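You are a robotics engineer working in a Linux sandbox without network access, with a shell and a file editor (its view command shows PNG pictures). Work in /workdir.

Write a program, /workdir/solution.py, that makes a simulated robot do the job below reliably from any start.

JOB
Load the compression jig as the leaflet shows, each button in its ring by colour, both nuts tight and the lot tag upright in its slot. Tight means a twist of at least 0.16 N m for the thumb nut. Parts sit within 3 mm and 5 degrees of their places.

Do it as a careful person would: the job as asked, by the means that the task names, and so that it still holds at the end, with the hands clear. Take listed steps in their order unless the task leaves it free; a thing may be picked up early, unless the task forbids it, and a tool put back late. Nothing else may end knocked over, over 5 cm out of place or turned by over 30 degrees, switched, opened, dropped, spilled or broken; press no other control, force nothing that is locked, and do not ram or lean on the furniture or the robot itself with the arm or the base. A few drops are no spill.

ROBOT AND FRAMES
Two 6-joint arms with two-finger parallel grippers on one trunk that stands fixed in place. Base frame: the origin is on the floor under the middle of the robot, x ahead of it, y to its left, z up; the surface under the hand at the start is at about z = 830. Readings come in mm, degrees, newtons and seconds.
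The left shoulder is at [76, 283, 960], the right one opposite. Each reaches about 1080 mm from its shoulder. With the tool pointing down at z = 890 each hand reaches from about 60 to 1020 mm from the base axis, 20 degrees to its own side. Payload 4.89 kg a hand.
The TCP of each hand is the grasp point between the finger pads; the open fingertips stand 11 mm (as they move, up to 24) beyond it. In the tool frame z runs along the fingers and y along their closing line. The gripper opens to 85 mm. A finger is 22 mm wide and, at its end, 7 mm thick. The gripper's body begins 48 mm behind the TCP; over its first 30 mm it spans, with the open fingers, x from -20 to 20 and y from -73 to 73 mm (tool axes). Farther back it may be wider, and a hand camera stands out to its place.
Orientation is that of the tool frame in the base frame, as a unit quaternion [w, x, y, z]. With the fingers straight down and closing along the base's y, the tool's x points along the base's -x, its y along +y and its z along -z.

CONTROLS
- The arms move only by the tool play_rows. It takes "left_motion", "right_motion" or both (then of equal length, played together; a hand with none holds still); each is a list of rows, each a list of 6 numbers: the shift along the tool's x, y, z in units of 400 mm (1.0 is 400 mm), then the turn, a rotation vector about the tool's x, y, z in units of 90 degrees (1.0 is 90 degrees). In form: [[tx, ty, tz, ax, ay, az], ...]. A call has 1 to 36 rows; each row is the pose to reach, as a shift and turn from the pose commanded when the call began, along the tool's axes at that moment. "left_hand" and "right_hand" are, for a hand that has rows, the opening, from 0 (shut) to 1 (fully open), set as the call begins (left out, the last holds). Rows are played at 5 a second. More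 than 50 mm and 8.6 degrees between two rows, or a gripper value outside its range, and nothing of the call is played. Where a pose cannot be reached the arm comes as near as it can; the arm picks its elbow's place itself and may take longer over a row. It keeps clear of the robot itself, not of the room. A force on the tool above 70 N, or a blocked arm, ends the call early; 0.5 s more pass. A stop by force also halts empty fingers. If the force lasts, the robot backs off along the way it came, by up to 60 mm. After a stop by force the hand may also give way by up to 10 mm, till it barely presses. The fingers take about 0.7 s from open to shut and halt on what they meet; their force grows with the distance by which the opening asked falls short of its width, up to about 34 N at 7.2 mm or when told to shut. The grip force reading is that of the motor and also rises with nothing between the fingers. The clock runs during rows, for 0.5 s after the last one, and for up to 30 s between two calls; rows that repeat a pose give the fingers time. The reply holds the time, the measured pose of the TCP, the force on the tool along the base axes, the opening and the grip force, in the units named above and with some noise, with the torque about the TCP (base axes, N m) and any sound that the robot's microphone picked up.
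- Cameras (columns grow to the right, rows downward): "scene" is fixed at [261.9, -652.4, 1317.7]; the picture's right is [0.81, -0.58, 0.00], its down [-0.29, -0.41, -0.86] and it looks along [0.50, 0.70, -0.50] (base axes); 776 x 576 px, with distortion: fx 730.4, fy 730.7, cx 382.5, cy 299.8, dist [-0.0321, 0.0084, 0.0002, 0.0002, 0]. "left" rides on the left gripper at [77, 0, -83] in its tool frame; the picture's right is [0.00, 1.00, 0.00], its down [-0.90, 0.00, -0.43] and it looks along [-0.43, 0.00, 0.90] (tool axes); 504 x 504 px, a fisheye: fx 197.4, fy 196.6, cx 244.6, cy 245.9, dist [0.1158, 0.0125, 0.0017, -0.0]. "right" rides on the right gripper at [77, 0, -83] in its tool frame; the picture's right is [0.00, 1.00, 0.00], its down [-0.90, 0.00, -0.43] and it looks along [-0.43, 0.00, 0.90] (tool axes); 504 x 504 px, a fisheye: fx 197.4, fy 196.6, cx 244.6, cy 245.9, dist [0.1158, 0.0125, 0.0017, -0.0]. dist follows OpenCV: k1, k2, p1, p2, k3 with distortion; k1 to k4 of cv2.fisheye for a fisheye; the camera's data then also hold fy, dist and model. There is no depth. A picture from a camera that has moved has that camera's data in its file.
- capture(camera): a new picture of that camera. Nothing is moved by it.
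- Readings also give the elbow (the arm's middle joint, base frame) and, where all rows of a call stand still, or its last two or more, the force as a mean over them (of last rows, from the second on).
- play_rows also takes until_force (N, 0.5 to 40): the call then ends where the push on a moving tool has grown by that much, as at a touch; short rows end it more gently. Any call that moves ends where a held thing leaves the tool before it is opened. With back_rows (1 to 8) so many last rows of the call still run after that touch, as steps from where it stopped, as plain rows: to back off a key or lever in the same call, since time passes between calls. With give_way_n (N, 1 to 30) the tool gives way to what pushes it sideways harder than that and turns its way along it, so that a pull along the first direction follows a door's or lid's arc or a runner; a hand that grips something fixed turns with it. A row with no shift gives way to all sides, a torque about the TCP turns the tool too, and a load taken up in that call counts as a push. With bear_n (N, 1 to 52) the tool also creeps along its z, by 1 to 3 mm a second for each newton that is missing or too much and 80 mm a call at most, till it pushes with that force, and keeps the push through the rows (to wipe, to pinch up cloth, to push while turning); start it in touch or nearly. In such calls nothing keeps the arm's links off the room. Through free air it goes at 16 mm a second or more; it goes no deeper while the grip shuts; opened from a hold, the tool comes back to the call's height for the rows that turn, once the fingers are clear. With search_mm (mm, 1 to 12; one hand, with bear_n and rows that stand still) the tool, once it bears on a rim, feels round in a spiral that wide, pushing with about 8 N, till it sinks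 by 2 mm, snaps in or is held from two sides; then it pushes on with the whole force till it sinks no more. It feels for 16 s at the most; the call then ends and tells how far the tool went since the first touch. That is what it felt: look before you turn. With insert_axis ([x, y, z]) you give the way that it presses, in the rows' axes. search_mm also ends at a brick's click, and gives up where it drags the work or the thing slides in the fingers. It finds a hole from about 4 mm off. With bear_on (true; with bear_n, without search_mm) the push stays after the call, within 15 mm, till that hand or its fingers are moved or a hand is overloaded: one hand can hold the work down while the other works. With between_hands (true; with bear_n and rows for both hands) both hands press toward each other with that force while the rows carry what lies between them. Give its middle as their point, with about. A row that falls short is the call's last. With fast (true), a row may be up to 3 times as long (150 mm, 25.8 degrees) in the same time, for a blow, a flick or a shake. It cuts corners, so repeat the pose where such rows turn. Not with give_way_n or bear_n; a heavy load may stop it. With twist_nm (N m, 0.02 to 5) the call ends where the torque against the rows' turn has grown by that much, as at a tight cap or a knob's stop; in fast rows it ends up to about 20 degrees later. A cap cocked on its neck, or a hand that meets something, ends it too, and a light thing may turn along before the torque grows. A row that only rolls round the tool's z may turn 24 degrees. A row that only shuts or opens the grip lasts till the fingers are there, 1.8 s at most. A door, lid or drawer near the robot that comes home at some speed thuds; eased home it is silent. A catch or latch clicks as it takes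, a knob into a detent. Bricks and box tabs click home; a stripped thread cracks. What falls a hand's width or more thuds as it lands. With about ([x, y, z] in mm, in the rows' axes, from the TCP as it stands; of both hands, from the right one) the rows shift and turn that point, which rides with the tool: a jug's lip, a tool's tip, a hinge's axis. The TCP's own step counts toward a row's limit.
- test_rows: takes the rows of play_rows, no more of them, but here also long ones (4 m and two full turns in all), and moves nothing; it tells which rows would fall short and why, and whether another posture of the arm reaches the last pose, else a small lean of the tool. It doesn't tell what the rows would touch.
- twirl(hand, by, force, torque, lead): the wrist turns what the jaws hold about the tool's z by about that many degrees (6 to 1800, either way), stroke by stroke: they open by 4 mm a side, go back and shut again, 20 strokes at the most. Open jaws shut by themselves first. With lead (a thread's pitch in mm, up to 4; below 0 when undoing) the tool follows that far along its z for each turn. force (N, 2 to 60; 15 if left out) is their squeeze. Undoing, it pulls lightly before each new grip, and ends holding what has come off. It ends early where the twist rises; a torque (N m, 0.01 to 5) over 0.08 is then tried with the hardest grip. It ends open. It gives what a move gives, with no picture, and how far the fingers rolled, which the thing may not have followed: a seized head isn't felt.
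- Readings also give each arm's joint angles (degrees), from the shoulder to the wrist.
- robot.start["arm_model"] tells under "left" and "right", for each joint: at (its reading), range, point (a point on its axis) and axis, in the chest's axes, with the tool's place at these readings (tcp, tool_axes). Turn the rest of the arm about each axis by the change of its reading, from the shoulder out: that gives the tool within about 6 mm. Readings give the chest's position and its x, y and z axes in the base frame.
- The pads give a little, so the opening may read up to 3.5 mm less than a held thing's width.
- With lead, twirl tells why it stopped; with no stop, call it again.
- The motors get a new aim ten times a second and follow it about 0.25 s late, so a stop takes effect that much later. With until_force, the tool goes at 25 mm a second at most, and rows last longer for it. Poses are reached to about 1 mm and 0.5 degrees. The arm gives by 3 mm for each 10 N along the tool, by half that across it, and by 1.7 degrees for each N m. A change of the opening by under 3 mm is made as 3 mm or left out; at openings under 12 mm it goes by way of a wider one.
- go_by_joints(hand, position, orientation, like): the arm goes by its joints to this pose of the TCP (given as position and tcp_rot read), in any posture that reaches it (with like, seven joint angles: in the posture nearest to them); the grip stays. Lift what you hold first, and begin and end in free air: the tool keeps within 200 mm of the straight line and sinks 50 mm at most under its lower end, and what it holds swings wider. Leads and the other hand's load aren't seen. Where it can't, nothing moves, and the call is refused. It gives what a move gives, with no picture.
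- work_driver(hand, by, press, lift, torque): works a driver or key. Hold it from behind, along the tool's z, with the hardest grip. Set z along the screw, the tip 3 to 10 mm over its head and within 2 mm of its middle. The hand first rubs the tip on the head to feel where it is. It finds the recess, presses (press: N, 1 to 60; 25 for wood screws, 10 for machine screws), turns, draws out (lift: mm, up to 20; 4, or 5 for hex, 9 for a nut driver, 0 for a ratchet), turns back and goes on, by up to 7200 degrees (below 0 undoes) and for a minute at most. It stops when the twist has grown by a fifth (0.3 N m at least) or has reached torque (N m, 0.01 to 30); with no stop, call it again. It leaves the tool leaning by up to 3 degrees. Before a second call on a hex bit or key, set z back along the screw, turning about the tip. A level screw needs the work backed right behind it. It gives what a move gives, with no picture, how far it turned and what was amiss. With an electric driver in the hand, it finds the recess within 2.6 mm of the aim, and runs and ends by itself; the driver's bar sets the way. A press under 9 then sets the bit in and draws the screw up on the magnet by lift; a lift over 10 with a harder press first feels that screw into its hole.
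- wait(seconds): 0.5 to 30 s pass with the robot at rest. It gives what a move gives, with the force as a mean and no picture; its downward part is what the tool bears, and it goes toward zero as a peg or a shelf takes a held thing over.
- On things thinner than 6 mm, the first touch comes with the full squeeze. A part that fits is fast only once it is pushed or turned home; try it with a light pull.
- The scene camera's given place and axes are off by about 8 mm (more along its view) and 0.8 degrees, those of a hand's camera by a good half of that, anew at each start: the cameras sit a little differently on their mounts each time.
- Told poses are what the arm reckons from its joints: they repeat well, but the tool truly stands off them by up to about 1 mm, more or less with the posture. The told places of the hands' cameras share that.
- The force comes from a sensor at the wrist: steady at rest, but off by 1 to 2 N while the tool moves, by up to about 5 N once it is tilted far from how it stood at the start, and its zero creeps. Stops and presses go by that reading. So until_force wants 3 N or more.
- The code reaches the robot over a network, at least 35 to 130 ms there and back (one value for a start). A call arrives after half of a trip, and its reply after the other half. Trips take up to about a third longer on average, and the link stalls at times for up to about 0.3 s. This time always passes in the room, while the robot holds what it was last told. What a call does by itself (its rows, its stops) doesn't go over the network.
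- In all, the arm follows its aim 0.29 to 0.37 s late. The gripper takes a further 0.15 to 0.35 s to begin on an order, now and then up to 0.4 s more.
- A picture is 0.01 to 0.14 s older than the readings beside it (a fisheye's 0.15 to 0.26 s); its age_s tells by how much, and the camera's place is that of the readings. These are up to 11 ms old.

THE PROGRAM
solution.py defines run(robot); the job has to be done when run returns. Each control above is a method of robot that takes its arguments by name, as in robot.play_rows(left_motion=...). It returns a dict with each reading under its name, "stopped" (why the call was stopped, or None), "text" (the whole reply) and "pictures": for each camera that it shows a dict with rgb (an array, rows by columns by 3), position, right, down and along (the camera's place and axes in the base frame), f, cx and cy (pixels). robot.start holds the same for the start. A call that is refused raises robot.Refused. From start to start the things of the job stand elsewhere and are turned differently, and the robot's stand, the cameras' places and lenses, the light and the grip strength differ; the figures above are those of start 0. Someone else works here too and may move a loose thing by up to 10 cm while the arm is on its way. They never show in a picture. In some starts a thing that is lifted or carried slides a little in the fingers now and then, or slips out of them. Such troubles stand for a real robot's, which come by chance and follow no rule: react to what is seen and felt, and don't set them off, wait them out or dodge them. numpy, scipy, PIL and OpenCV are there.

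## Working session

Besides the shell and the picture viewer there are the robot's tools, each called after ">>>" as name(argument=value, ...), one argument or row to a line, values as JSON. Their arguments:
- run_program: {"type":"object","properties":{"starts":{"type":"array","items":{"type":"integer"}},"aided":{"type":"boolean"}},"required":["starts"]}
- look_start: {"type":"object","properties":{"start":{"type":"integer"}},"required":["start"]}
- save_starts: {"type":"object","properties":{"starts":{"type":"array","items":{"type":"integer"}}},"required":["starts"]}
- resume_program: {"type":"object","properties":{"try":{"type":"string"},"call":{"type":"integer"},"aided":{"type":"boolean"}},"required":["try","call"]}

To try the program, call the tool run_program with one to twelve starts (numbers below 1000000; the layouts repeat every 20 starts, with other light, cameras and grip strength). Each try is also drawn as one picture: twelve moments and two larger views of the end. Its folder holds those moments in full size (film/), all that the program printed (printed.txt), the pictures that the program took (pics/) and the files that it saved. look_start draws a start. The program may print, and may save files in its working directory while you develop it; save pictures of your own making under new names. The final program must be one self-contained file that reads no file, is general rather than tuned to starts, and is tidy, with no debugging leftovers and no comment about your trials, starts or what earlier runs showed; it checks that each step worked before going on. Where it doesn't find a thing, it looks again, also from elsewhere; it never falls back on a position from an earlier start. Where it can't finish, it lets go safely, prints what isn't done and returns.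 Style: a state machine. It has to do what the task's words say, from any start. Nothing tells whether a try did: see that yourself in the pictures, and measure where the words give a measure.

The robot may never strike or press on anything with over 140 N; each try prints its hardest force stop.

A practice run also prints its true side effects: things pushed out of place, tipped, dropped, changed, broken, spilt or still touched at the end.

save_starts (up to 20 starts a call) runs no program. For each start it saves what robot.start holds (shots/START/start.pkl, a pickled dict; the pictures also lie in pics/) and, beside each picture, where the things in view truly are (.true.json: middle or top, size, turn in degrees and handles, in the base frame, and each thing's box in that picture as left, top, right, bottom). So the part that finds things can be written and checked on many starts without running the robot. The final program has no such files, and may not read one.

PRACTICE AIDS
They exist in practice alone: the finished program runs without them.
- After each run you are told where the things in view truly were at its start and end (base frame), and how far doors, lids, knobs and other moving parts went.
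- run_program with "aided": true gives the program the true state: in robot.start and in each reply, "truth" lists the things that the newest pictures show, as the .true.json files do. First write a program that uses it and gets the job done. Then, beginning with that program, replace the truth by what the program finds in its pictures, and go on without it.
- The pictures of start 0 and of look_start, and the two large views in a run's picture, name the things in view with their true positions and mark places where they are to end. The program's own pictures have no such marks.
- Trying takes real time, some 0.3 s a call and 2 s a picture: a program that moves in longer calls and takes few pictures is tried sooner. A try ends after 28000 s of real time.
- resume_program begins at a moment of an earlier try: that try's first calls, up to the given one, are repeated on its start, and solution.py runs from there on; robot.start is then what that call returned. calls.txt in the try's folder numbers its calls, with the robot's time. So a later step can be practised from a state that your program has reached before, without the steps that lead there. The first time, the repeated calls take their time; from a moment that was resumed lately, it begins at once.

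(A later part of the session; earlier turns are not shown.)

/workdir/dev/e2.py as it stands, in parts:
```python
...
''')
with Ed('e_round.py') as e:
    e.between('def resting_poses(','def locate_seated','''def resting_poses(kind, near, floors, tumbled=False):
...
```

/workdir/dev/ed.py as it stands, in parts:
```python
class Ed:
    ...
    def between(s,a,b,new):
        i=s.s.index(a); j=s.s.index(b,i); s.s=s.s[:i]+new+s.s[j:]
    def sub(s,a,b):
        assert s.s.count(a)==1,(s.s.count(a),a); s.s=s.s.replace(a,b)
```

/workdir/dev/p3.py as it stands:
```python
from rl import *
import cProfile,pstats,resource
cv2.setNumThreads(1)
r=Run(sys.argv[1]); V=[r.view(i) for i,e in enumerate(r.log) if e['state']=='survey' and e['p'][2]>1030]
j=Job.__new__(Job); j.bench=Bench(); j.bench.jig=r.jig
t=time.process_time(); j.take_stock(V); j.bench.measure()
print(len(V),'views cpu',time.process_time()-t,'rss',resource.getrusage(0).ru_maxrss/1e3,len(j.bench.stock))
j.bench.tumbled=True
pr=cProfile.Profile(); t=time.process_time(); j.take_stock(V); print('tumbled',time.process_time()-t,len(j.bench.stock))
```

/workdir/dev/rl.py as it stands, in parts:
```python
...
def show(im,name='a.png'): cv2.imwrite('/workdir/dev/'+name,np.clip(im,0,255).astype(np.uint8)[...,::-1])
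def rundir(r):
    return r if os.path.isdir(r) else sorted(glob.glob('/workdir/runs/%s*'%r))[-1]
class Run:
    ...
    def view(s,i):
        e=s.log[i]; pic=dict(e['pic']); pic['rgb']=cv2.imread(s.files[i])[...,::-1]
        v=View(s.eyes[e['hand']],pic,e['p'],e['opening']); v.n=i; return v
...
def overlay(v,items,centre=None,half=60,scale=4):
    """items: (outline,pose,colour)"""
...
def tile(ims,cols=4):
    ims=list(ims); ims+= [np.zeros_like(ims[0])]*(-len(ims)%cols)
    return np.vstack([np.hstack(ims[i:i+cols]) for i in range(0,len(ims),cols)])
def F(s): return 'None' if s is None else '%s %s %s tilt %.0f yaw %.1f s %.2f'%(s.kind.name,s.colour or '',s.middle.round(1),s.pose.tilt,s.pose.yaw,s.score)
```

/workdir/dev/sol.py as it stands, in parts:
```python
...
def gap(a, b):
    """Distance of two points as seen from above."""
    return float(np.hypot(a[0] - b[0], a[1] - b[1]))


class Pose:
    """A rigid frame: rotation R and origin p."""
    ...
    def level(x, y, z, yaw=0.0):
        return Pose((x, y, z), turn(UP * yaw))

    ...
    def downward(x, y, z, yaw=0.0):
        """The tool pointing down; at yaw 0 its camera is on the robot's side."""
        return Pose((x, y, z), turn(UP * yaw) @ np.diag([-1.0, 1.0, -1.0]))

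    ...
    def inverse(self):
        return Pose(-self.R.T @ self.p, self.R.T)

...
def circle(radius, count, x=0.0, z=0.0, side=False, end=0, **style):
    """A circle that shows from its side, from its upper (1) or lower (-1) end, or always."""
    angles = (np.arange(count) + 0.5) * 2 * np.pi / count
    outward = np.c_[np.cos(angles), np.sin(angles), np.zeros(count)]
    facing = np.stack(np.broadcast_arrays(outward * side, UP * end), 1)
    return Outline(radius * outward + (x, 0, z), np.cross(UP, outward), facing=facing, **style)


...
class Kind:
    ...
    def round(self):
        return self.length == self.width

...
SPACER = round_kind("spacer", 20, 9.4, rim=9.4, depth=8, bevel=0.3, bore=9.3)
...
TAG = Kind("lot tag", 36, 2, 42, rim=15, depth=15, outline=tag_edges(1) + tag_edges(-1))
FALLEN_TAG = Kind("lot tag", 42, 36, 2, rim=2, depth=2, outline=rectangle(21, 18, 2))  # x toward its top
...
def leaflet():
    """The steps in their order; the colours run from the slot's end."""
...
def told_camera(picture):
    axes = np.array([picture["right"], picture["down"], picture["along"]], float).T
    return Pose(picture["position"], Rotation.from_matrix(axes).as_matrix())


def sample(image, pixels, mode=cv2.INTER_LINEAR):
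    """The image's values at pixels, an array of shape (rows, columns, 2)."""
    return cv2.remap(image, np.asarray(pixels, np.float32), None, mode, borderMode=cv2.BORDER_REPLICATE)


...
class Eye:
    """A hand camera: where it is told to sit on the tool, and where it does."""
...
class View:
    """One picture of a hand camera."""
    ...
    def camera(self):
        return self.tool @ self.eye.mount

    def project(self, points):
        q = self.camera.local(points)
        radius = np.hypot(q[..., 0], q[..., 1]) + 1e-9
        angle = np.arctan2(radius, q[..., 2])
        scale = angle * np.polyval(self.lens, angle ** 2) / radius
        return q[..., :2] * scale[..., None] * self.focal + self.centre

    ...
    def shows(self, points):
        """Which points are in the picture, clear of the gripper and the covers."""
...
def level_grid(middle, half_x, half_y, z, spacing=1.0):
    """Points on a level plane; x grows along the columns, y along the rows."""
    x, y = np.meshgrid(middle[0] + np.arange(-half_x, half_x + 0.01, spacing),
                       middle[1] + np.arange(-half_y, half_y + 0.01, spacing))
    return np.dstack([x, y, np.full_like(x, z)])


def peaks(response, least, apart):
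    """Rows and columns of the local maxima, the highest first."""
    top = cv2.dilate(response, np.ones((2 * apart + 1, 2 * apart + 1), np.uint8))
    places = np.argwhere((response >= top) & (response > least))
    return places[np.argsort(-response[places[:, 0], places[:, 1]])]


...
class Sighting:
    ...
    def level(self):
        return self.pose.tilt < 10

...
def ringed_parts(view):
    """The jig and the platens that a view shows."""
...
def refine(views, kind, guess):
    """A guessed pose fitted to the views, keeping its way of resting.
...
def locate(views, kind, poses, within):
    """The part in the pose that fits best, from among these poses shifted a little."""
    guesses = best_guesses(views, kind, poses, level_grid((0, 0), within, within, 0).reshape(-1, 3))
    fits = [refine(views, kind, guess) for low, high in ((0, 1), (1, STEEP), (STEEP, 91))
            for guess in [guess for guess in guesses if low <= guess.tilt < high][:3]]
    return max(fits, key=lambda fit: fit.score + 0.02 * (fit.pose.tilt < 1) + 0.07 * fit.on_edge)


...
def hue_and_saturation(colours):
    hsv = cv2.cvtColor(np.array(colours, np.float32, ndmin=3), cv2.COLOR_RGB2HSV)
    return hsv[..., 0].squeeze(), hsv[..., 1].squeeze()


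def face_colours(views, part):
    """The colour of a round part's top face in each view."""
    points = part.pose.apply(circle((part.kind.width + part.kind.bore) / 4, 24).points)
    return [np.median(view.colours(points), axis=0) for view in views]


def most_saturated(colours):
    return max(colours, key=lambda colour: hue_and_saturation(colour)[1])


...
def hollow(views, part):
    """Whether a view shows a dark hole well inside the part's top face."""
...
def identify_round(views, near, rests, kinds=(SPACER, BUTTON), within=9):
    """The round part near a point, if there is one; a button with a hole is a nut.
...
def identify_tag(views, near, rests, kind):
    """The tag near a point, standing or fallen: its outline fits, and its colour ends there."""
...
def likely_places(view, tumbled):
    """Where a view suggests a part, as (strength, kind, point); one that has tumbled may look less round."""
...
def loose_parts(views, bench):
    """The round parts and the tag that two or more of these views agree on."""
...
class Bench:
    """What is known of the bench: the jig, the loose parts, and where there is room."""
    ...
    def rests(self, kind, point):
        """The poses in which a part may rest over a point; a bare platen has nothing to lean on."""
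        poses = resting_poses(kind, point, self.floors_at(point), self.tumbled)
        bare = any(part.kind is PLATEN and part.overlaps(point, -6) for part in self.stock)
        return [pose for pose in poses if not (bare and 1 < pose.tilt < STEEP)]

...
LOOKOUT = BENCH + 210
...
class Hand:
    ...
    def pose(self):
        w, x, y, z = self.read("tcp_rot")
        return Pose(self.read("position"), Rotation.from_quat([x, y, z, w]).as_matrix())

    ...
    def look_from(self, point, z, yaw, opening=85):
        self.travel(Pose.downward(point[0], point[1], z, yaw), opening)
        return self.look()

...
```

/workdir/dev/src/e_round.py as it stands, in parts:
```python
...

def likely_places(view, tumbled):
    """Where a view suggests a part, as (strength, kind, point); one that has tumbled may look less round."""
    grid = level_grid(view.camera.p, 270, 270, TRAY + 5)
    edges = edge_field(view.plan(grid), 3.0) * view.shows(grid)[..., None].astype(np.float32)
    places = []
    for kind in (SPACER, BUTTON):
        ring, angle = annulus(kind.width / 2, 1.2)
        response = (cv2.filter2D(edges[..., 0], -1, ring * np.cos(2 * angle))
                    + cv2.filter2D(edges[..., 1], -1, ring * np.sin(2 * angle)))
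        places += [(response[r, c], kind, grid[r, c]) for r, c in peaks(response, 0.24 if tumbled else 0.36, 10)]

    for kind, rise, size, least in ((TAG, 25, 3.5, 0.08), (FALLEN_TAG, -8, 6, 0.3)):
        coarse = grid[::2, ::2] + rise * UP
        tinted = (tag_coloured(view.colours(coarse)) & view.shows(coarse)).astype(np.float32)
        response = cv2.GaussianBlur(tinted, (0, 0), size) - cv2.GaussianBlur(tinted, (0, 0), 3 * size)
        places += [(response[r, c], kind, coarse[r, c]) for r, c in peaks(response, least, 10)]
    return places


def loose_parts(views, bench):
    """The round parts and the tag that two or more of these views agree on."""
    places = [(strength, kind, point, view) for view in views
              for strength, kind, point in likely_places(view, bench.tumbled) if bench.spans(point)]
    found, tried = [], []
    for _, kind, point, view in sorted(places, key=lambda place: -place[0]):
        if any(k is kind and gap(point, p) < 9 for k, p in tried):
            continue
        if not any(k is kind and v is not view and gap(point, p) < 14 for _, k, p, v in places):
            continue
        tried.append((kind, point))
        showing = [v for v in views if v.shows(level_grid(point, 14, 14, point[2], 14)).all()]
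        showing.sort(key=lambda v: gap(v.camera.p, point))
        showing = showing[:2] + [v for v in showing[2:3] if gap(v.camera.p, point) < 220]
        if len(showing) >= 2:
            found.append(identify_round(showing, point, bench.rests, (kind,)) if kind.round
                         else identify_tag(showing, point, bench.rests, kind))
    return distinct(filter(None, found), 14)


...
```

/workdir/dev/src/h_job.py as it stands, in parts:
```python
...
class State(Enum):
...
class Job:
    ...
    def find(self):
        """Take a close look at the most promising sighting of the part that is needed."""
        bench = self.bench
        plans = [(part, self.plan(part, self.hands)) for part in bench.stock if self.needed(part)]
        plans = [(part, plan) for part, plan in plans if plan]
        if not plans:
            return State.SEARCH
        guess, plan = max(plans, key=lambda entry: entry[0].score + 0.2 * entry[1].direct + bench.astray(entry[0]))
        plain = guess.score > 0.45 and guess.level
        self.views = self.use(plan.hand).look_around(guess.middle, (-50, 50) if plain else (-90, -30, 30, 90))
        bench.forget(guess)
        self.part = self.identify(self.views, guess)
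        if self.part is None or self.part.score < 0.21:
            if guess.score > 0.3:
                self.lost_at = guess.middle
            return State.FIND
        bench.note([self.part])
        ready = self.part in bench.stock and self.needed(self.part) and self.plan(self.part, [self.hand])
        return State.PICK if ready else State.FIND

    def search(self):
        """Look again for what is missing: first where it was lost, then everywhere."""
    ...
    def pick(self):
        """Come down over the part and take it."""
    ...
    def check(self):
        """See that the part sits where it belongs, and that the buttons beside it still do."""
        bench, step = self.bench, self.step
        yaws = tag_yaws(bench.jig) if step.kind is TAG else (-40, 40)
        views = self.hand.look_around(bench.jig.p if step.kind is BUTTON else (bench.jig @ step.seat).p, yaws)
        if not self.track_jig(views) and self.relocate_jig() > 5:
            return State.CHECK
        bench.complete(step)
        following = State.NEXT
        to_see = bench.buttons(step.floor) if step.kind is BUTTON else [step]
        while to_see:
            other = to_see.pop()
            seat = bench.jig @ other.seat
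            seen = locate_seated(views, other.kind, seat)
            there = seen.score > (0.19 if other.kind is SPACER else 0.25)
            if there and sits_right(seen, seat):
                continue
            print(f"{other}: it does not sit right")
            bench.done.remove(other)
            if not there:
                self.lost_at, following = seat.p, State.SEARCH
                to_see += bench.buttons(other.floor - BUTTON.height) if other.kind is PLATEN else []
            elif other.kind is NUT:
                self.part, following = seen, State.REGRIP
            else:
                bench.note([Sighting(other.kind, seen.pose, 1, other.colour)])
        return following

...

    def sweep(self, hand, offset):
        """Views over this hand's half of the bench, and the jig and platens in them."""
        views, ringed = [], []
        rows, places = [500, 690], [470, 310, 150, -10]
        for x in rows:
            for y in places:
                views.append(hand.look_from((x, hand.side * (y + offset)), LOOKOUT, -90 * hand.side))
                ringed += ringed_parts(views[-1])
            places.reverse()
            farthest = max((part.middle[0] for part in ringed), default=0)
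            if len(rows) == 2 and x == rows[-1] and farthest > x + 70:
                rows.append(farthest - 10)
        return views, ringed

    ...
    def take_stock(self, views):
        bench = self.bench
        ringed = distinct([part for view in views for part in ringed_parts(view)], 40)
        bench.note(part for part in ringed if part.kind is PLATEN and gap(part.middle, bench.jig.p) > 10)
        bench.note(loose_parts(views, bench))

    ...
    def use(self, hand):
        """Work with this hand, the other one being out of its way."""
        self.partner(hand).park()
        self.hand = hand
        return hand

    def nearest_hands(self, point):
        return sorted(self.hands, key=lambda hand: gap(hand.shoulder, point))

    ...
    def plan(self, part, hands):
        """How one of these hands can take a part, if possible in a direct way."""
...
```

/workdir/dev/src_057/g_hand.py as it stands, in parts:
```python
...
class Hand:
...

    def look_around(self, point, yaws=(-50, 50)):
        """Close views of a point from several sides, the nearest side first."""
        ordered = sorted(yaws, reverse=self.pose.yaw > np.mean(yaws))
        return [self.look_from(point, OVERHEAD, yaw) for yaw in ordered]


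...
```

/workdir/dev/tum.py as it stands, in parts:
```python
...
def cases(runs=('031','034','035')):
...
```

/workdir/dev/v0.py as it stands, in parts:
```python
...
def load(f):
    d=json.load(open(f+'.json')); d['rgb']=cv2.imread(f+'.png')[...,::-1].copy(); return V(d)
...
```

```bash
cd /workdir/dev && python - <<'EOF'
from ed import Ed
with Ed('h_job.py') as e:
    e.between('''    def search(self):''','''    def pick(self):''','''    def search(self):
        """Look again for what is missing: first where it was lost, then everywhere, each time from new places."""
        self.bench.tumbled = True
        if self.lost_at is None:
            for hand in self.hands:
                views, _ = self.sweep(self.use(hand), 55 * self.visits[self.step, State.SEARCH] % 160 - 40)
                self.take_stock(views)
        else:
            hand = self.use(self.nearest_hands(self.lost_at)[0])
            x, y = min(self.lost_at[0], self.bench.back - 40), self.lost_at[1]
            self.lost_at = None
            self.take_stock([hand.look_from((x + dx, y + dy), LOOKOUT - 30, yaw) for dx, dy, yaw in (
                (-60, -10, 90), (40, -10, 90), (40, 0, 0), (40, 10, -90), (-60, 10, -90))])
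        return State.NEXT

''')
EOF
./build.sh; cat tum.py | head -40; ls *.py | tr '\n' ' '
```

```text
from rl import *
def cases(runs=('031','034','035')):
    for n in runs:
        r=Run(n); G={}
        for i,e in enumerate(r.log):
            s=e['state']
            if isinstance(s,tuple): G.setdefault((s[1],tuple(s[2]),s[3],s[4]),{}).setdefault(s[0],[]).append(i)
        for (name,c,tilt,yaw),g in G.items():
            if tilt<3 or (tilt==180 and 'nut' not in name): continue
            t=[t for t in r.log[g['close'][1]]['truth'] if t['name']==name and gap(t['centre'],c)<15]
            yield r,name,np.array(t[0]['centre'] if t else c),tilt,yaw,[r.view(i) for i in g['search']],[r.view(i) for i in g['close']]
if __name__=='__main__':
    ims=[]
    for k,(r,name,c,tilt,yaw,S,C) in enumerate(cases()):
        if k in (0,2,3,4,5,6,9,12,13,14,19,20,21,22): ims+=[overlay(v,[],c,half=24,scale=2.5) for v in S[:4:2]+C]
    show(tile(ims,12))
base.py chk.py collect1.py collect2.py data.py e1.py e2.py ed.py exp1.py exp10.py exp11.py exp12.py exp13.py exp15.py exp16.py exp17.py exp18.py exp2.py exp5.py exp6.py exp7.py exp8.py exp9.py g1.py g2.py held_data.py hook.py p1.py p2.py p3.py res.py rl.py s1.py s2.py sol.py solution_dev_021.py t1.py t10.py t11.py t12.py t13.py t14.py t15.py t16.py t17.py t18.py t19.py t2.py t3.py t4.py t5.py t6.py t7.py t8.py t9.py tum.py u1.py u2.py u3.py u4.py u5.py u6.py u7.py u8.py u9.py v0.py w1.py w2.py 
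```

```bash
cd /workdir/dev && cat > p4.py <<'EOF'
from tum import *
import multiprocessing as mp
cv2.setNumThreads(1)
def one(n):
    out=[]
    for r,name,c,tilt,yaw,S,C in cases((n,)):
        b=Bench(); b.jig=r.jig or Pose((0,0,848)); b.tumbled=True
        b.spans=lambda p: gap(p,c)<25
        st=sorted([max([s for s,k,p in likely_places(v,True) if gap(p,c)<14] or [0]) for v in S])[::-1]
        f=[x for x in loose_parts(S,b) if gap(x.middle,c)<10]
        g=identify_round(C,c,b.rests,within=12) if 'tag' not in name else identify_tag(C,c,b.rests,FALLEN_TAG)
        out.append('%s %-12s t%3d st %.2f %.2f | %s | %s'%(n,name,tilt,st[0],st[1],'%s t%.0f %.2f'%(f[0].kind.name,f[0].pose.tilt,f[0].score) if f else None,g and '%s t%.0f %.2f'%(g.kind.name,g.pose.tilt,g.score)))
    return out
with mp.Pool(2) as P:
    for o in P.map(one,('031','034','035')): print('\n'.join(o))
EOF
export OMP_NUM_THREADS=1 OPENBLAS_NUM_THREADS=1; timeout 570 python p4.py
```

```text
031 thumb nut    t 90 st 0.61 0.41 | button t90 0.34 | button t90 0.30
031 thumb nut    t 90 st 0.44 0.43 | button t90 0.30 | button t90 0.33
031 test button  t 90 st 0.58 0.51 | button t90 0.53 | button t90 0.48
031 lot tag      t 90 st 0.58 0.56 | lot tag t6 0.64 | lot tag t3 0.66
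031 thumb nut    t180 st 0.82 0.81 | thumb nut t0 0.57 | thumb nut t0 0.55
034 steel spacer t 90 st 0.45 0.41 | spacer t90 0.25 | spacer t90 0.32
034 steel spacer t 90 st 0.40 0.36 | spacer t90 0.29 | spacer t90 0.32
034 thumb nut    t 90 st 0.60 0.55 | button t57 0.37 | button t90 0.27
034 thumb nut    t 90 st 0.62 0.49 | button t56 0.36 | button t90 0.23
034 lot tag      t 90 st 0.55 0.55 | lot tag t1 0.71 | lot tag t1 0.67
034 thumb nut    t180 st 0.81 0.80 | thumb nut t0 0.63 | thumb nut t0 0.57
035 thumb nut    t 90 st 0.62 0.52 | button t90 0.37 | button t90 0.31
035 steel spacer t 90 st 0.49 0.40 | spacer t90 0.31 | spacer t90 0.26
035 steel spacer t 90 st 0.53 0.42 | spacer t90 0.28 | spacer t90 0.30
035 test button  t 90 st 0.47 0.47 | button t90 0.52 | button t90 0.52
035 thumb nut    t 90 st 0.51 0.48 | button t90 0.28 | button t90 0.27
035 steel spacer t 90 st 0.44 0.36 | spacer t90 0.28 | spacer t90 0.26
035 steel spacer t 90 st 0.47 0.37 | spacer t90 0.28 | spacer t90 0.31
035 test button  t 90 st 0.44 0.40 | button t90 0.42 | button t90 0.46
035 test button  t 90 st 0.72 0.56 | None | button t90 0.50
035 lot tag      t 90 st 0.55 0.55 | lot tag t4 0.69 | lot tag t1 0.62
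035 thumb nut    t180 st 0.85 0.84 | thumb nut t0 0.66 | thumb nut t0 0.60
```

```bash
cd /workdir/dev && python - <<'EOF'
from ed import Ed
with Ed('e_round.py') as e:
    e.sub('''def likely_places(view, tumbled):
    """Where a view suggests a part, as (strength, kind, point); one that has tumbled may look less round."""
''','''def likely_places(view):
    """Where a view suggests a part, as (strength, kind, point)."""
''')
    e.sub('peaks(response, 0.24 if tumbled else 0.36, 10)]','peaks(response, 0.32, 10)]')
    e.sub('likely_places(view, bench.tumbled)','likely_places(view)')
EOF
./build.sh; export OMP_NUM_THREADS=1 OPENBLAS_NUM_THREADS=1; python p3.py 055_start87 & python p3.py 056_start95; wait; timeout 450 python u2.py 056 055_start87 055_start90 045_start86 039 021_start41 021_start44 | grep -v FP | cut -c1-130
```

```text
16 views cpu 22.274663666 rss 325.252 16
tumbled 26.543722479000003 16
24 views cpu 31.589226824000004 rss 427.984 16
tumbled 35.754365056000005 16
056_start92 cpu 14 low [(0.47, 'spa', 36), (0.51, 'spa', 31), (0.52, 'but', 0)] bgprwy
056_start91 cpu 18 low [(0.51, 'lot', 0), (0.6, 'spa', 0), (0.63, 'but', 0)] bgprwy
056_start93 cpu 18 low [(0.53, 'but', 0), (0.56, 'lot', 0), (0.59, 'spa', 0)] bgprwy
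056_start94 cpu 26 low [(0.57, 'spa', 0), (0.71, 'but', 0), (0.74, 'lot', 0)] bgprwy
056_start95 cpu 18 low [(0.41, 'thu', 46), (0.53, 'lot', 0), (0.53, 'thu', 0)] bgprwy
056_start96 cpu 14 low [(0.39, 'spa', 40), (0.57, 'lot', 0), (0.62, 'but', 0)] bgprwy
056_start97 cpu 16 low [(0.33, 'thu', 44), (0.51, 'lot', 0), (0.56, 'but', 0)] bgprwy
056_start98 cpu 15 low [(0.56, 'lot', 0), (0.63, 'but', 0), (0.67, 'thu', 0)] bgprwy
055_start87 cpu 24 low [(0.29, 'spa', 43), (0.42, 'but', 0), (0.45, 'but', 0)] bgprwy
055_start90 cpu 26 low [(0.62, 'lot', 0), (0.71, 'but', 0), (0.72, 'but', 25)] bgprwy
     WRONG steel spacer t0 as spacer  [623.5 102.8 834.4] tilt 13 yaw 0.2 s 0.83
045_start86 cpu 24 low [(0.41, 'thu', 44), (0.58, 'but', 36), (0.6, 'lot', 0)] bgprwy
039_start49 cpu 17 low [(0.53, 'but', 0), (0.59, 'but', 0), (0.66, 'but', 0)] bgprwy
039_start51 cpu 18 low [(0.55, 'lot', 0), (0.56, 'spa', 0), (0.62, 'spa', 0)] bgprwy
039_start50 cpu 28 low [(0.44, 'lot', 0), (0.59, 'thu', 0), (0.69, 'but', 25)] bgprwy
039_start56 cpu 16 low [(0.34, 'spa', 40), (0.58, 'lot', 0), (0.61, 'but', 0)] bgprwy
039_start54 cpu 27 low [(0.51, 'spa', 0), (0.55, 'lot', 0), (0.7, 'but', 0)] bgprwy
     WRONG steel spacer t0 as spacer  [872.8  18.8 836.8] tilt 40 yaw -1.8 s 0.71
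     MISS steel spacer [548.0, 79.0, 835.0] t0
039_start57 cpu 14 low [(0.38, 'thu', 44), (0.55, 'but', 0), (0.55, 'lot', 0)] bgprwy
021_start41 cpu 15 low [(0.3, 'spa', 0), (0.59, 'lot', 0), (0.62, 'thu', 0)] bgprwy
021_start44 cpu 17 low [(0.5, 'lot', 0), (0.56, 'but', 21), (0.56, 'but', 33)] bgprwy
```

```bash
cd /workdir/dev && cat > w3.py <<'EOF'
from rl import *
r=Run('039_start54'); b=Bench(); b.jig=r.jig
ims=[]
for P in (np.array([548,79,835.]),np.array([871,18,835.])):
    V=[r.view(i) for i,e in enumerate(r.log) if e['state']=='survey' and e['p'][2]>1030]
    sh=[v for v in V if v.shows(level_grid(P,14,14,843,14)).all()]; sh.sort(key=lambda v:gap(v.camera.p,P))
    for v in sh[:3]: ims.append(overlay(v,[],P,22,5)); print(v.n,[(round(float(s),2),k.name) for s,k,p in likely_places(v) if gap(p,P)<14])
    f=locate(sh[:3],SPACER,b.rests(SPACER,P),9); print(F(f),hollow(sh[:3],f),hue_and_saturation(most_saturated(face_colours(sh[:3],f))))
    print(F(refine(sh[:3],SPACER,Pose.level(*P[:2],839.4))))
    C=[r.view(i) for i,e in enumerate(r.log) if e['state']=='find' and gap(e['p'],P)<6]
    for v in C[:3]: ims.append(overlay(v,[],P,22,5))
    ims+=[ims[0]*0]*(-len(ims)%6)
    if C: print('close',F(identify_round(C[:4],P,b.rests,within=12)))
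show(tile(ims,6))
EOF
python w3.py
```

```text
3 [(0.36, 'spacer')]
2 [(0.85, 'spacer'), (0.43, 'button')]
4 [(0.82, 'spacer'), (0.44, 'button')]
spacer  [547.3  80.5 834.4] tilt 0 yaw 0.5 s 0.29 True (array(1.69, dtype=float32), array(0.05, dtype=float32))
spacer  [547.3  80.5 834.4] tilt 0 yaw 1.0 s 0.29
close spacer  [547.5  80.  834.2] tilt 0 yaw -1.3 s 0.78
23 [(0.81, 'spacer')]
11 [(0.88, 'spacer'), (0.38, 'button')]
4 [(0.86, 'spacer'), (0.39, 'button')]
spacer  [870.6  19.1 834.1] tilt 0 yaw -0.0 s 0.57 True (array(356.37, dtype=float32), array(0.05, dtype=float32))
spacer  [870.6  19.  834. ] tilt 0 yaw -0.1 s 0.57
close spacer  [870.9  18.6 834.3] tilt 0 yaw 0.8 s 0.79
```

View /workdir/dev/a.png

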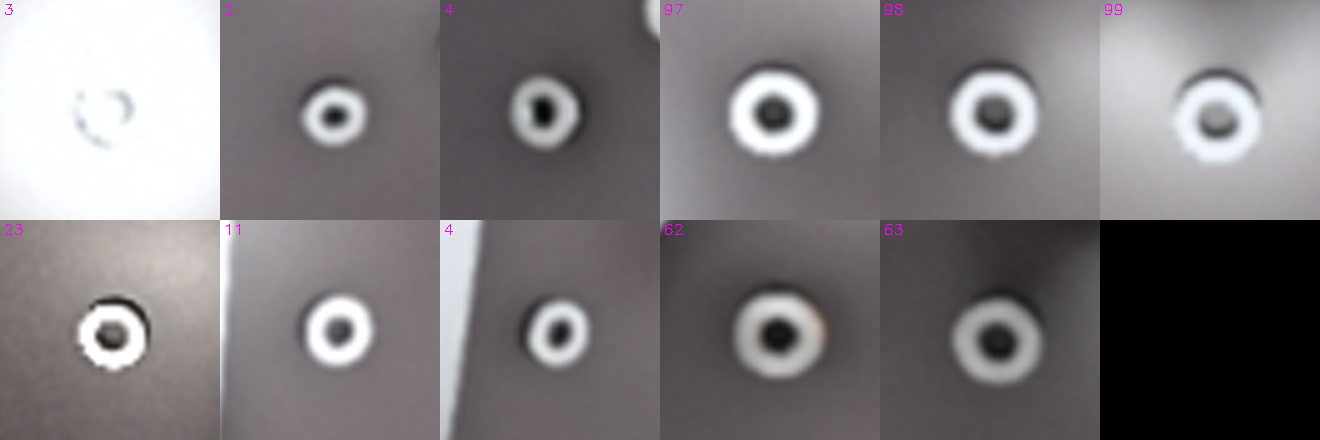

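```bash
cd /workdir/dev && cat > w4.py <<'EOF'
from rl import *
from collections import Counter
cv2.setNumThreads(1)
n=Counter(); ims=[]
for d in sorted(glob.glob('/workdir/runs/0*')):
    if os.path.basename(d)[:3] not in('021','039','042','045','046','055','056'): continue
    r=Run(d)
    for i,e in enumerate(r.log):
        if e['state'] in('find','check'):
            v=r.view(i); z=842 if e['state']=='find' else leaflet()[e['step']].floor+10
            P=np.r_[e['p'][:2],z]
            m=np.median(sample(v.image,v.project(P+circle(22,12).points)[None]).min(2))
            n[e['state'],m>248]+=1
            if m>248: print(d[-11:],i,e['state'],e['step'],m,end=' | '); ims.append(overlay(v,[],P,40,2))
print(n)
if ims: show(tile(ims[:32],8))
EOF
timeout 550 python w4.py
```

```text
021_start48 52 find 5 254.13867 | 039_start49 75 find 11 250.61182 | 039_start51 67 find 5 251.67188 | 039_start54 118 find 11 251.8584 | 045_start61 52 find 5 254.05078 | 045_start67 62 find 5 254.17334 | 045_start70 111 find 5 249.92383 | 046_start68 112 find 5 253.28711 | 046_start69 71 find 5 249.36328 | 046_start69 113 find 11 252.25 | 055_start68 61 find 5 251.86328 | 055_start90 62 find 5 254.4585 | 055_start90 109 check 13 249.14258 | Counter({('find', np.False_): 1888, ('check', np.False_): 971, ('find', np.True_): 12, ('check', np.True_): 1})
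```

```bash
cd /workdir/dev && python - <<'EOF'
from ed import Ed
with Ed('h_job.py') as e:
    e.sub('''        self.views = self.use(plan.hand).look_around(guess.middle, (-50, 50) if plain else (-90, -30, 30, 90))
''','''        yaws = self.two_sides(State.FIND, 50) if plain else (-90, -30, 30, 90)
        self.views = self.use(plan.hand).look_around(guess.middle, yaws)
''')
    e.sub('''if step.kind is TAG else (-40, 40)''','''if step.kind is TAG else self.two_sides(State.CHECK, 40)''')
    e.sub('''    def sweep(self, hand, offset):''','''    def two_sides(self, state, spread):
        """The yaws for a pair of views; they change each time a state is repeated, as a glare may spoil one."""
        middle = (-30, 0, 30)[self.visits[self.step, state] % 3]
        return middle - spread, middle + spread

    def sweep(self, hand, offset):''')
with Ed('g_hand.py') as e:
    e.sub('def look_around(self, point, yaws=(-50, 50)):','def look_around(self, point, yaws):')
EOF
./build.sh final; rm -rf src_058; cp -r src src_058
```

```text
(no output)
```

>>> run_program(
  starts=[120,121,122,123,126,127],
)

```text
start 120: the program ran to its end; ended at 1162 s after 372 calls; force stops 0; side effects: none; picture: runs/058_start120/film.png
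truly, at the start (base frame, mm): compression jig middle [764.0, 113.0, 865.0], turned 171.0 degrees; steel spacer middle [878.0, 507.0, 835.0], turned 15.0 degrees; steel spacer middle [579.0, 216.0, 835.0], turned 25.0 degrees; test button middle [792.0, 414.0, 844.0], turned -121.0 degrees; test button middle [718.0, 396.0, 844.0], turned -78.0 degrees; test button middle [618.0, 437.0, 844.0], turned -105.0 degrees; platen middle [703.0, -87.0, 850.0], turned -92.0 degrees; steel spacer middle [626.0, 126.0, 835.0], turned -8.0 degrees; steel spacer middle [637.0, 181.0, 835.0], turned 152.0 degrees; test button middle [712.0, 276.0, 842.0], turned -163.0 degrees; test button middle [849.0, 331.0, 836.0], turned 19.0 degrees; test button middle [760.0, 471.0, 844.0], turned -78.0 degrees; platen middle [791.0, -89.0, 850.0], turned -92.0 degrees; lot tag middle [795.0, -215.0, 859.0], turned -2.0 degrees; thumb nut middle [541.0, -285.0, 838.0], turned -32.0 degrees; thumb nut middle [677.0, -308.0, 838.0], turned -74.0 degrees
truly, at the end (base frame, mm): compression jig middle [764.0, 113.0, 865.0], turned 171.0 degrees; steel spacer middle [699.0, 123.0, 873.0], turned -24.0 degrees; test button middle [729.0, 119.0, 854.0], turned -35.0 degrees; platen middle [765.0, 113.0, 864.0], turned 171.0 degrees; steel spacer middle [698.0, 123.0, 853.0], turned -57.0 degrees; test button middle [765.0, 113.0, 875.0], turned -10.0 degrees; test button middle [728.0, 119.0, 875.0], turned -88.0 degrees; platen middle [764.0, 113.0, 885.0], turned 170.0 degrees; lot tag middle [833.0, 149.0, 869.0], turned -9.0 degrees; thumb nut middle [829.0, 102.0, 898.0], turned -92.0 degrees; thumb nut middle [699.0, 124.0, 898.0], turned -94.0 degrees; parts board middle [711.0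, 394.0, 834.0], turned -78.0 degrees

start 121: the program ran to its end; ended at 1295 s after 431 calls; force stops 0; side effects: none; picture: runs/058_start121/film.png
truly, at the start (base frame, mm): compression jig middle [710.0, -13.0, 865.0], turned 102.0 degrees; steel spacer middle [539.0, 215.0, 835.0], turned 75.0 degrees; steel spacer middle [540.0, 22.0, 835.0], turned -112.0 degrees; test button middle [810.0, 141.0, 836.0], turned -85.0 degrees; test button middle [698.0, 240.0, 844.0], turned -90.0 degrees; test button middle [632.0, 364.0, 840.0], turned 84.0 degrees; platen middle [654.0, -230.0, 850.0], turned -90.0 degrees; steel spacer middle [583.0, 30.0, 835.0], turned -162.0 degrees; steel spacer middle [793.0, 410.0, 835.0], turned -2.0 degrees; test button middle [657.0, 126.0, 843.0], turned -142.0 degrees; test button middle [742.0, 135.0, 844.0], turned 103.0 degrees; test button middle [687.0, 361.0, 841.0], turned 131.0 degrees; platen middle [742.0, -230.0, 850.0], turned -90.0 degrees; lot tag middle [750.0, -355.0, 859.0], turned 0.0 degrees; thumb nut middle [457.0, -252.0, 838.0], turned -14.0 degrees; thumb nut middle [692.0, -428.0, 838.0], turned -162.0 degrees
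truly, at the end (base frame, mm): compression jig middle [710.0, -13.0, 865.0], turned 102.0 degrees; steel spacer middle [724.0, -77.0, 873.0], turned -24.0 degrees; steel spacer middle [697.0, 52.0, 853.0], turned 170.0 degrees; platen middle [709.0, -13.0, 885.0], turned -78.0 degrees; steel spacer middle [696.0, 52.0, 873.0], turned 95.0 degrees; test button middle [718.0, -48.0, 875.0], turned 66.0 degrees; test button middle [710.0, -13.0, 875.0], turned 25.0 degrees; test button middle [703.0, 22.0, 875.0], turned 138.0 degrees; platen middle [710.0, -12.0, 864.0], turned -78.0 degrees; lot tag middle [767.0, -64.0, 869.0], turned -78.0 degrees; thumb nut middle [723.0, -77.0, 898.0], turned -57.0 degrees; thumb nut middle [697.0, 52.0, 898.0], turned 177.0 degrees; parts board middle [690.0, -255.0, 840.0], turned -90.0 degrees; parts board middle [690.0, 240.0, 834.0], turned -90.0 degrees
spacer at +66 mm, 0 mm over the base: the part is not between the fingers

start 122: the program ran to its end; ended at 1335 s after 490 calls; force stops 0; side effects: none; picture: runs/058_start122/film.png
truly, at the start (base frame, mm): compression jig middle [828.0, 187.0, 865.0], turned 171.0 degrees; steel spacer middle [591.0, 283.0, 835.0], turned 141.0 degrees; steel spacer middle [699.0, 469.0, 843.0], turned 144.0 degrees; test button middle [936.0, 434.0, 836.0], turned -107.0 degrees; test button middle [779.0, 408.0, 844.0], turned 61.0 degrees; test button middle [635.0, 486.0, 836.0], turned -96.0 degrees; platen middle [773.0, -62.0, 850.0], turned -97.0 degrees; steel spacer middle [606.0, 108.0, 835.0], turned -97.0 degrees; steel spacer middle [631.0, 48.0, 835.0], turned 75.0 degrees; test button middle [798.0, 325.0, 844.0], turned -90.0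 degrees; test button middle [867.0, 352.0, 844.0], turned 5.0 degrees; test button middle [857.0, 574.0, 836.0], turned 105.0 degrees; platen middle [861.0, -72.0, 850.0], turned -97.0 degrees; lot tag middle [854.0, -197.0, 859.0], turned -7.0 degrees; thumb nut middle [722.0, -252.0, 838.0], turned -95.0 degrees; thumb nut middle [816.0, -303.0, 838.0], turned -174.0 degrees
truly, at the end (base frame, mm): compression jig middle [828.0, 187.0, 865.0], turned 171.0 degrees; test button middle [864.0, 182.0, 854.0], turned -145.0 degrees; test button middle [828.0, 188.0, 854.0], turned 22.0 degrees; test button middle [792.0, 192.0, 854.0], turned -54.0 degrees; platen middle [828.0, 187.0, 864.0], turned 171.0 degrees; steel spacer middle [763.0, 197.0, 853.0], turned -156.0 degrees; steel spacer middle [762.0, 197.0, 873.0], turned 16.0 degrees; test button middle [863.0, 182.0, 875.0], turned -109.0 degrees; test button middle [828.0, 187.0, 875.0], turned -3.0 degrees; test button middle [791.0, 193.0, 875.0], turned 107.0 degrees; platen middle [828.0, 187.0, 885.0], turned -9.0 degrees; lot tag middle [896.0, 224.0, 869.0], turned -9.0 degrees; thumb nut middle [763.0, 197.0, 898.0], turned -59.0 degrees; thumb nut middle [893.0, 177.0, 898.0], turned -163.0 degrees; parts board middle [790.0, 390.0, 834.0], turned -90.0 degrees
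survey: the right camera could not be calibrated
thumb nut at -66 mm, 41 mm over the base: the part is not between the fingers

start 123: the program ran to its end; ended at 1178 s after 387 calls; force stops 0; side effects: none; picture: runs/058_start123/film.png
truly, at the start (base frame, mm): compression jig middle [715.0, 61.0, 865.0], turned -13.0 degrees; steel spacer middle [570.0, 194.0, 835.0], turned 132.0 degrees; steel spacer middle [649.0, 217.0, 843.0], turned -133.0 degrees; test button middle [773.0, 329.0, 844.0], turned 163.0 degrees; test button middle [704.0, 317.0, 844.0], turned -100.0 degrees; test button middle [609.0, 390.0, 836.0], turned 112.0 degrees; platen middle [720.0, -151.0, 850.0], turned -92.0 degrees; steel spacer middle [575.0, 254.0, 835.0], turned 94.0 degrees; steel spacer middle [675.0, 435.0, 835.0], turned -18.0 degrees; test button middle [732.0, 197.0, 844.0], turned -176.0 degrees; test button middle [824.0, 184.0, 844.0], turned 31.0 degrees; test button middle [887.0, 363.0, 836.0], turned -179.0 degrees; platen middle [808.0, -155.0, 850.0], turned -92.0 degrees; lot tag middle [811.0, -280.0, 859.0], turned -2.0 degrees; thumb nut middle [556.0, -210.0, 838.0], turned -155.0 degrees; thumb nut middle [617.0, -293.0, 838.0], turned -84.0 degrees
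truly, at the end (base frame, mm): compression jig middle [715.0, 61.0, 865.0], turned -13.0 degrees; steel spacer middle [779.0, 47.0, 873.0], turned 69.0 degrees; steel spacer middle [651.0, 76.0, 873.0], turned -124.0 degrees; test button middle [715.0, 61.0, 854.0], turned -83.0 degrees; test button middle [751.0, 53.0, 854.0], turned 149.0 degrees; platen middle [716.0, 61.0, 864.0], turned 167.0 degrees; steel spacer middle [650.0, 76.0, 853.0], turned -40.0 degrees; test button middle [680.0, 69.0, 875.0], turned -98.0 degrees; test button middle [715.0, 61.0, 875.0], turned -13.0 degrees; test button middle [750.0, 53.0, 875.0], turned 158.0 degrees; platen middle [716.0, 61.0, 885.0], turned 167.0 degrees; lot tag middle [644.0, 30.0, 869.0], turned -13.0 degrees; thumb nut middle [779.0, 47.0, 898.0], turned 165.0 degrees; thumb nut middle [651.0, 75.0, 898.0], turned -134.0 degrees; parts board middle [740.0, 290.0, 834.0], turned -90.0 degrees
spacer at -66 mm, 0 mm over the base: the part is not between the fingers

start 126: the program ran to its end; ended at 1293 s after 425 calls; force stops 0; side effects: none; picture: runs/058_start126/film.png
truly, at the start (base frame, mm): compression jig middle [780.0, 100.0, 865.0], turned -90.0 degrees; steel spacer middle [870.0, 131.0, 835.0], turned 20.0 degrees; steel spacer middle [629.0, 400.0, 835.0], turned 162.0 degrees; test button middle [834.0, 316.0, 844.0], turned -91.0 degrees; test button middle [778.0, 317.0, 844.0], turned -91.0 degrees; test button middle [664.0, 344.0, 840.0], turned 38.0 degrees; platen middle [753.0, -130.0, 850.0], turned -84.0 degrees; steel spacer middle [899.0, 210.0, 835.0], turned -105.0 degrees; steel spacer middle [603.0, 63.0, 835.0], turned -85.0 degrees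; test button middle [756.0, 231.0, 844.0], turned -6.0 degrees; test button middle [809.0, 250.0, 844.0], turned -115.0 degrees; test button middle [802.0, 431.0, 843.0], turned 9.0 degrees; platen middle [841.0, -121.0, 850.0], turned -84.0 degrees; lot tag middle [861.0, -244.0, 859.0], turned 6.0 degrees; thumb nut middle [701.0, -272.0, 842.0], turned 113.0 degrees; thumb nut middle [665.0, -342.0, 838.0], turned -180.0 degrees
truly, at the end (base frame, mm): compression jig middle [780.0, 100.0, 865.0], turned -90.0 degrees; steel spacer middle [780.0, 166.0, 853.0], turned -79.0 degrees; platen middle [780.0, 100.0, 864.0], turned 90.0 degrees; steel spacer middle [780.0, 166.0, 873.0], turned -37.0 degrees; platen middle [780.0, 101.0, 885.0], turned 90.0 degrees; lot tag middle [734.0, 162.0, 869.0], turned 90.0 degrees; thumb nut middle [780.0, 34.0, 898.0], turned 120.0 degrees; thumb nut middle [780.0, 166.0, 898.0], turned -104.0 degrees; parts board middle [770.0, 318.0, 834.0], turned -91.0 degrees

start 127: the program ran to its end; ended at 1211 s after 394 calls; force stops 0; side effects: none; picture: runs/058_start127/film.png
truly, at the start (base frame, mm): compression jig middle [780.0, 50.0, 865.0], turned -90.0 degrees; steel spacer middle [779.0, 449.0, 835.0], turned -89.0 degrees; steel spacer middle [891.0, 126.0, 835.0], turned 168.0 degrees; test button middle [854.0, 290.0, 844.0], turned -90.0 degrees; test button middle [745.0, 255.0, 844.0], turned -32.0 degrees; test button middle [749.0, 332.0, 844.0], turned 89.0 degrees; platen middle [783.0, -164.0, 850.0], turned -91.0 degrees; steel spacer middle [690.0, 295.0, 840.0], turned -90.0 degrees; steel spacer middle [654.0, 314.0, 835.0], turned -174.0 degrees; test button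 middle [718.0, 187.0, 844.0], turned 146.0 degrees; test button middle [845.0, 203.0, 844.0], turned -24.0 degrees; test button middle [940.0, 335.0, 836.0], turned 15.0 degrees; platen middle [871.0, -165.0, 850.0], turned -91.0 degrees; lot tag middle [877.0, -290.0, 859.0], turned -1.0 degrees; thumb nut middle [679.0, -297.0, 838.0], turned -145.0 degrees; thumb nut middle [770.0, -404.0, 838.0], turned 65.0 degrees
truly, at the end (base frame, mm): compression jig middle [780.0, 50.0, 865.0], turned -90.0 degrees; steel spacer middle [780.0, 116.0, 873.0], turned 42.0 degrees; steel spacer middle [781.0, 116.0, 853.0], turned -122.0 degrees; test button middle [781.0, 15.0, 854.0], turned -121.0 degrees; platen middle [781.0, 50.0, 864.0], turned -90.0 degrees; test button middle [781.0, 86.0, 875.0], turned -103.0 degrees; test button middle [781.0, 14.0, 875.0], turned 84.0 degrees; platen middle [781.0, 50.0, 885.0], turned -90.0 degrees; lot tag middle [735.0, 112.0, 869.0], turned 90.0 degrees; thumb nut middle [780.0, -16.0, 898.0], turned 156.0 degrees; thumb nut middle [780.0, 116.0, 898.0], turned 121.0 degrees
```

```bash
cd /workdir; sed -n 1,6p runs/058_start122/calls.txt | cut -c1-260; ls runs/058_start122/pics | head -100 | grep png | tr '\n' ' '; cat runs/058_start122/pics/004_left.json; ls runs/058_start122/film
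```

```text
1 2.6 s play_rows
2 7.3 s play_rows
3 7.3 s capture
4 10.2 s play_rows
5 10.2 s capture
6 13.0 s play_rows
000_left.png 000_right.png 000_scene.png 004_left.png 006_left.png 009_left.png 011_left.png 014_left.png 016_left.png 019_left.png 021_left.png 024_left.png 026_left.png 029_left.png 031_left.png 035_right.png 038_right.png 040_right.png 043_right.png 045_right.png 048_right.png 050_right.png 053_right.png 055_right.png 058_right.png 060_right.png 063_right.png 067_right.png 069_right.png 072_right.png 074_right.png 077_right.png 080_right.png 083_right.png 085_right.png 088_right.png 090_right.png 095_left.png 098_left.png 100_left.png 102_left.png 105_left.png 107_left.png 109_left.png 112_left.png 114_left.png 116_left.png 119_left.png 121_left.png 125_right.png {"position": [499.9, 547.9, 1124.0], "right": [1.0, 0.004, 0.0001], "down": [0.0036, -0.9012, 0.4334], "along": [0.0018, -0.4334, -0.9012], "f": 197.4, "cx": 244.6, "cy": 245.9, "fy": 196.6, "dist": [0.1158, 0.0125, 0.0017, -0.0], "model": "fisheye", "age_s": 0.206}00_0s.png
01_36s.png
02_74s.png
03_122s.png
04_177s.png
05_258s.png
06_424s.png
07_589s.png
08_778s.png
09_918s.png
10_1082s.png
11_1335s.png
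```

```bash
cd /workdir/dev && cat > fl.py <<'EOF'
"""loader for runs of the final build (pictures + their json only)"""
from rl import *
class Final:
    def __init__(s,r):
        s.dir=rundir(r); s.start=int(s.dir.split('start')[-1]); s.eyes={}
        for h in('left','right'):
            p=json.load(open(s.dir+'/pics/000_%s.json'%h)); R=Pose.downward(0,0,0).R
            s.eyes[h]=Eye(Pose(np.array(p['position'])-R@(77,0,-83),R),p)
        s.files=sorted([f for f in glob.glob(s.dir+'/pics/*.png') if not os.path.basename(f).startswith('000_')],key=lambda f:int(os.path.basename(f).split('_')[0]))
        s.hands=[os.path.basename(f)[:-4].split('_')[1] for f in s.files]
        s.pics=[json.load(open(f[:-3]+'json')) for f in s.files]
        s.tools=[told_camera(p)@s.eyes[h].told_mount.inverse() for p,h in zip(s.pics,s.hands)]
    def view(s,i,opening=85):
        p=dict(s.pics[i]); p['rgb']=cv2.imread(s.files[i])[...,::-1]
        v=View(s.eyes[s.hands[i]],p,s.tools[i].p,opening); v.n=i; return v
EOF
cat > w5.py <<'EOF'
from fl import *
r=Final('058_start122')
for i in range(24,40): print(i,r.hands[i],r.tools[i].p,'%.0f tilt %.0f'%(r.tools[i].yaw,r.tools[i].tilt))
for i in range(0,24): print(i,[F(x) for x in ringed_parts(r.view(i))])
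show(tile([cv2.resize(r.view(i).image,(300,300),interpolation=cv2.INTER_AREA) for i in range(24,34)],5))
EOF
python w5.py
```

```text
24 right [771.61 -63.64 967.87] -85 tilt 0
25 right [771.53 -63.88 967.41] -0 tilt 0
26 right [772.02 -63.74 966.95] 85 tilt 0
27 right [ 731.51  -23.48 1007.45] 30 tilt 1
28 right [ 731.95 -103.12  946.9 ] -30 tilt 0
29 right [858.15 -74.8  967.77] -85 tilt 0
30 right [859.67 -72.94 966.46] -0 tilt 0
31 right [859.31 -73.46 967.94] 85 tilt 0
32 right [ 819.73  -33.78 1007.22] 30 tilt 0
33 right [ 819.05 -113.85  947.52] -30 tilt 0
34 left [ 499.75  519.69 1041.49] -90 tilt 1
35 left [ 500.85  360.52 1041.16] -90 tilt 0
36 left [ 500.15  200.51 1041.36] -90 tilt 0
37 left [ 498.67   40.03 1040.73] -90 tilt 0
38 left [ 690.47   41.35 1041.96] -90 tilt 0
39 left [ 689.97  200.51 1040.97] -90 tilt 0
0 []
1 []
2 []
3 []
4 ['jig  [824.4 187.2 835.9] tilt 0 yaw -8.1 s 0.90', 'platen  [771.7 -62.2 845.9] tilt 0 yaw -96.2 s 0.83', 'platen  [859.3 -71.6 845.7] tilt 0 yaw -96.2 s 0.82']
5 ['jig  [825.1 186.5 833.7] tilt 0 yaw 172.0 s 0.97']
6 []
7 []
8 []
9 ['jig  [827.1 186.5 836.4] tilt 0 yaw -8.1 s 0.89']
10 ['jig  [825.8 186.1 836. ] tilt 0 yaw 171.8 s 0.94']
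11 ['jig  [824.9 185.8 836.1] tilt 0 yaw -8.2 s 0.89', 'platen  [771.7 -63.2 847.3] tilt 0 yaw 83.7 s 0.95', 'platen  [859.3 -73.4 845.6] tilt 0 yaw 83.8 s 0.91']
12 []
13 []
14 []
15 []
16 ['platen  [863.4 -75.3 846.9] tilt 0 yaw 83.4 s 0.68']
17 ['platen  [863.2 -75.9 847.6] tilt 0 yaw 83.1 s 0.74']
18 []
19 []
20 []
21 []
22 []
23 ['jig  [832.5 182.9 837.8] tilt 0 yaw -8.9 s 0.64', 'platen  [776.6 -64.3 847.2] tilt 0 yaw 83.1 s 0.74']
```

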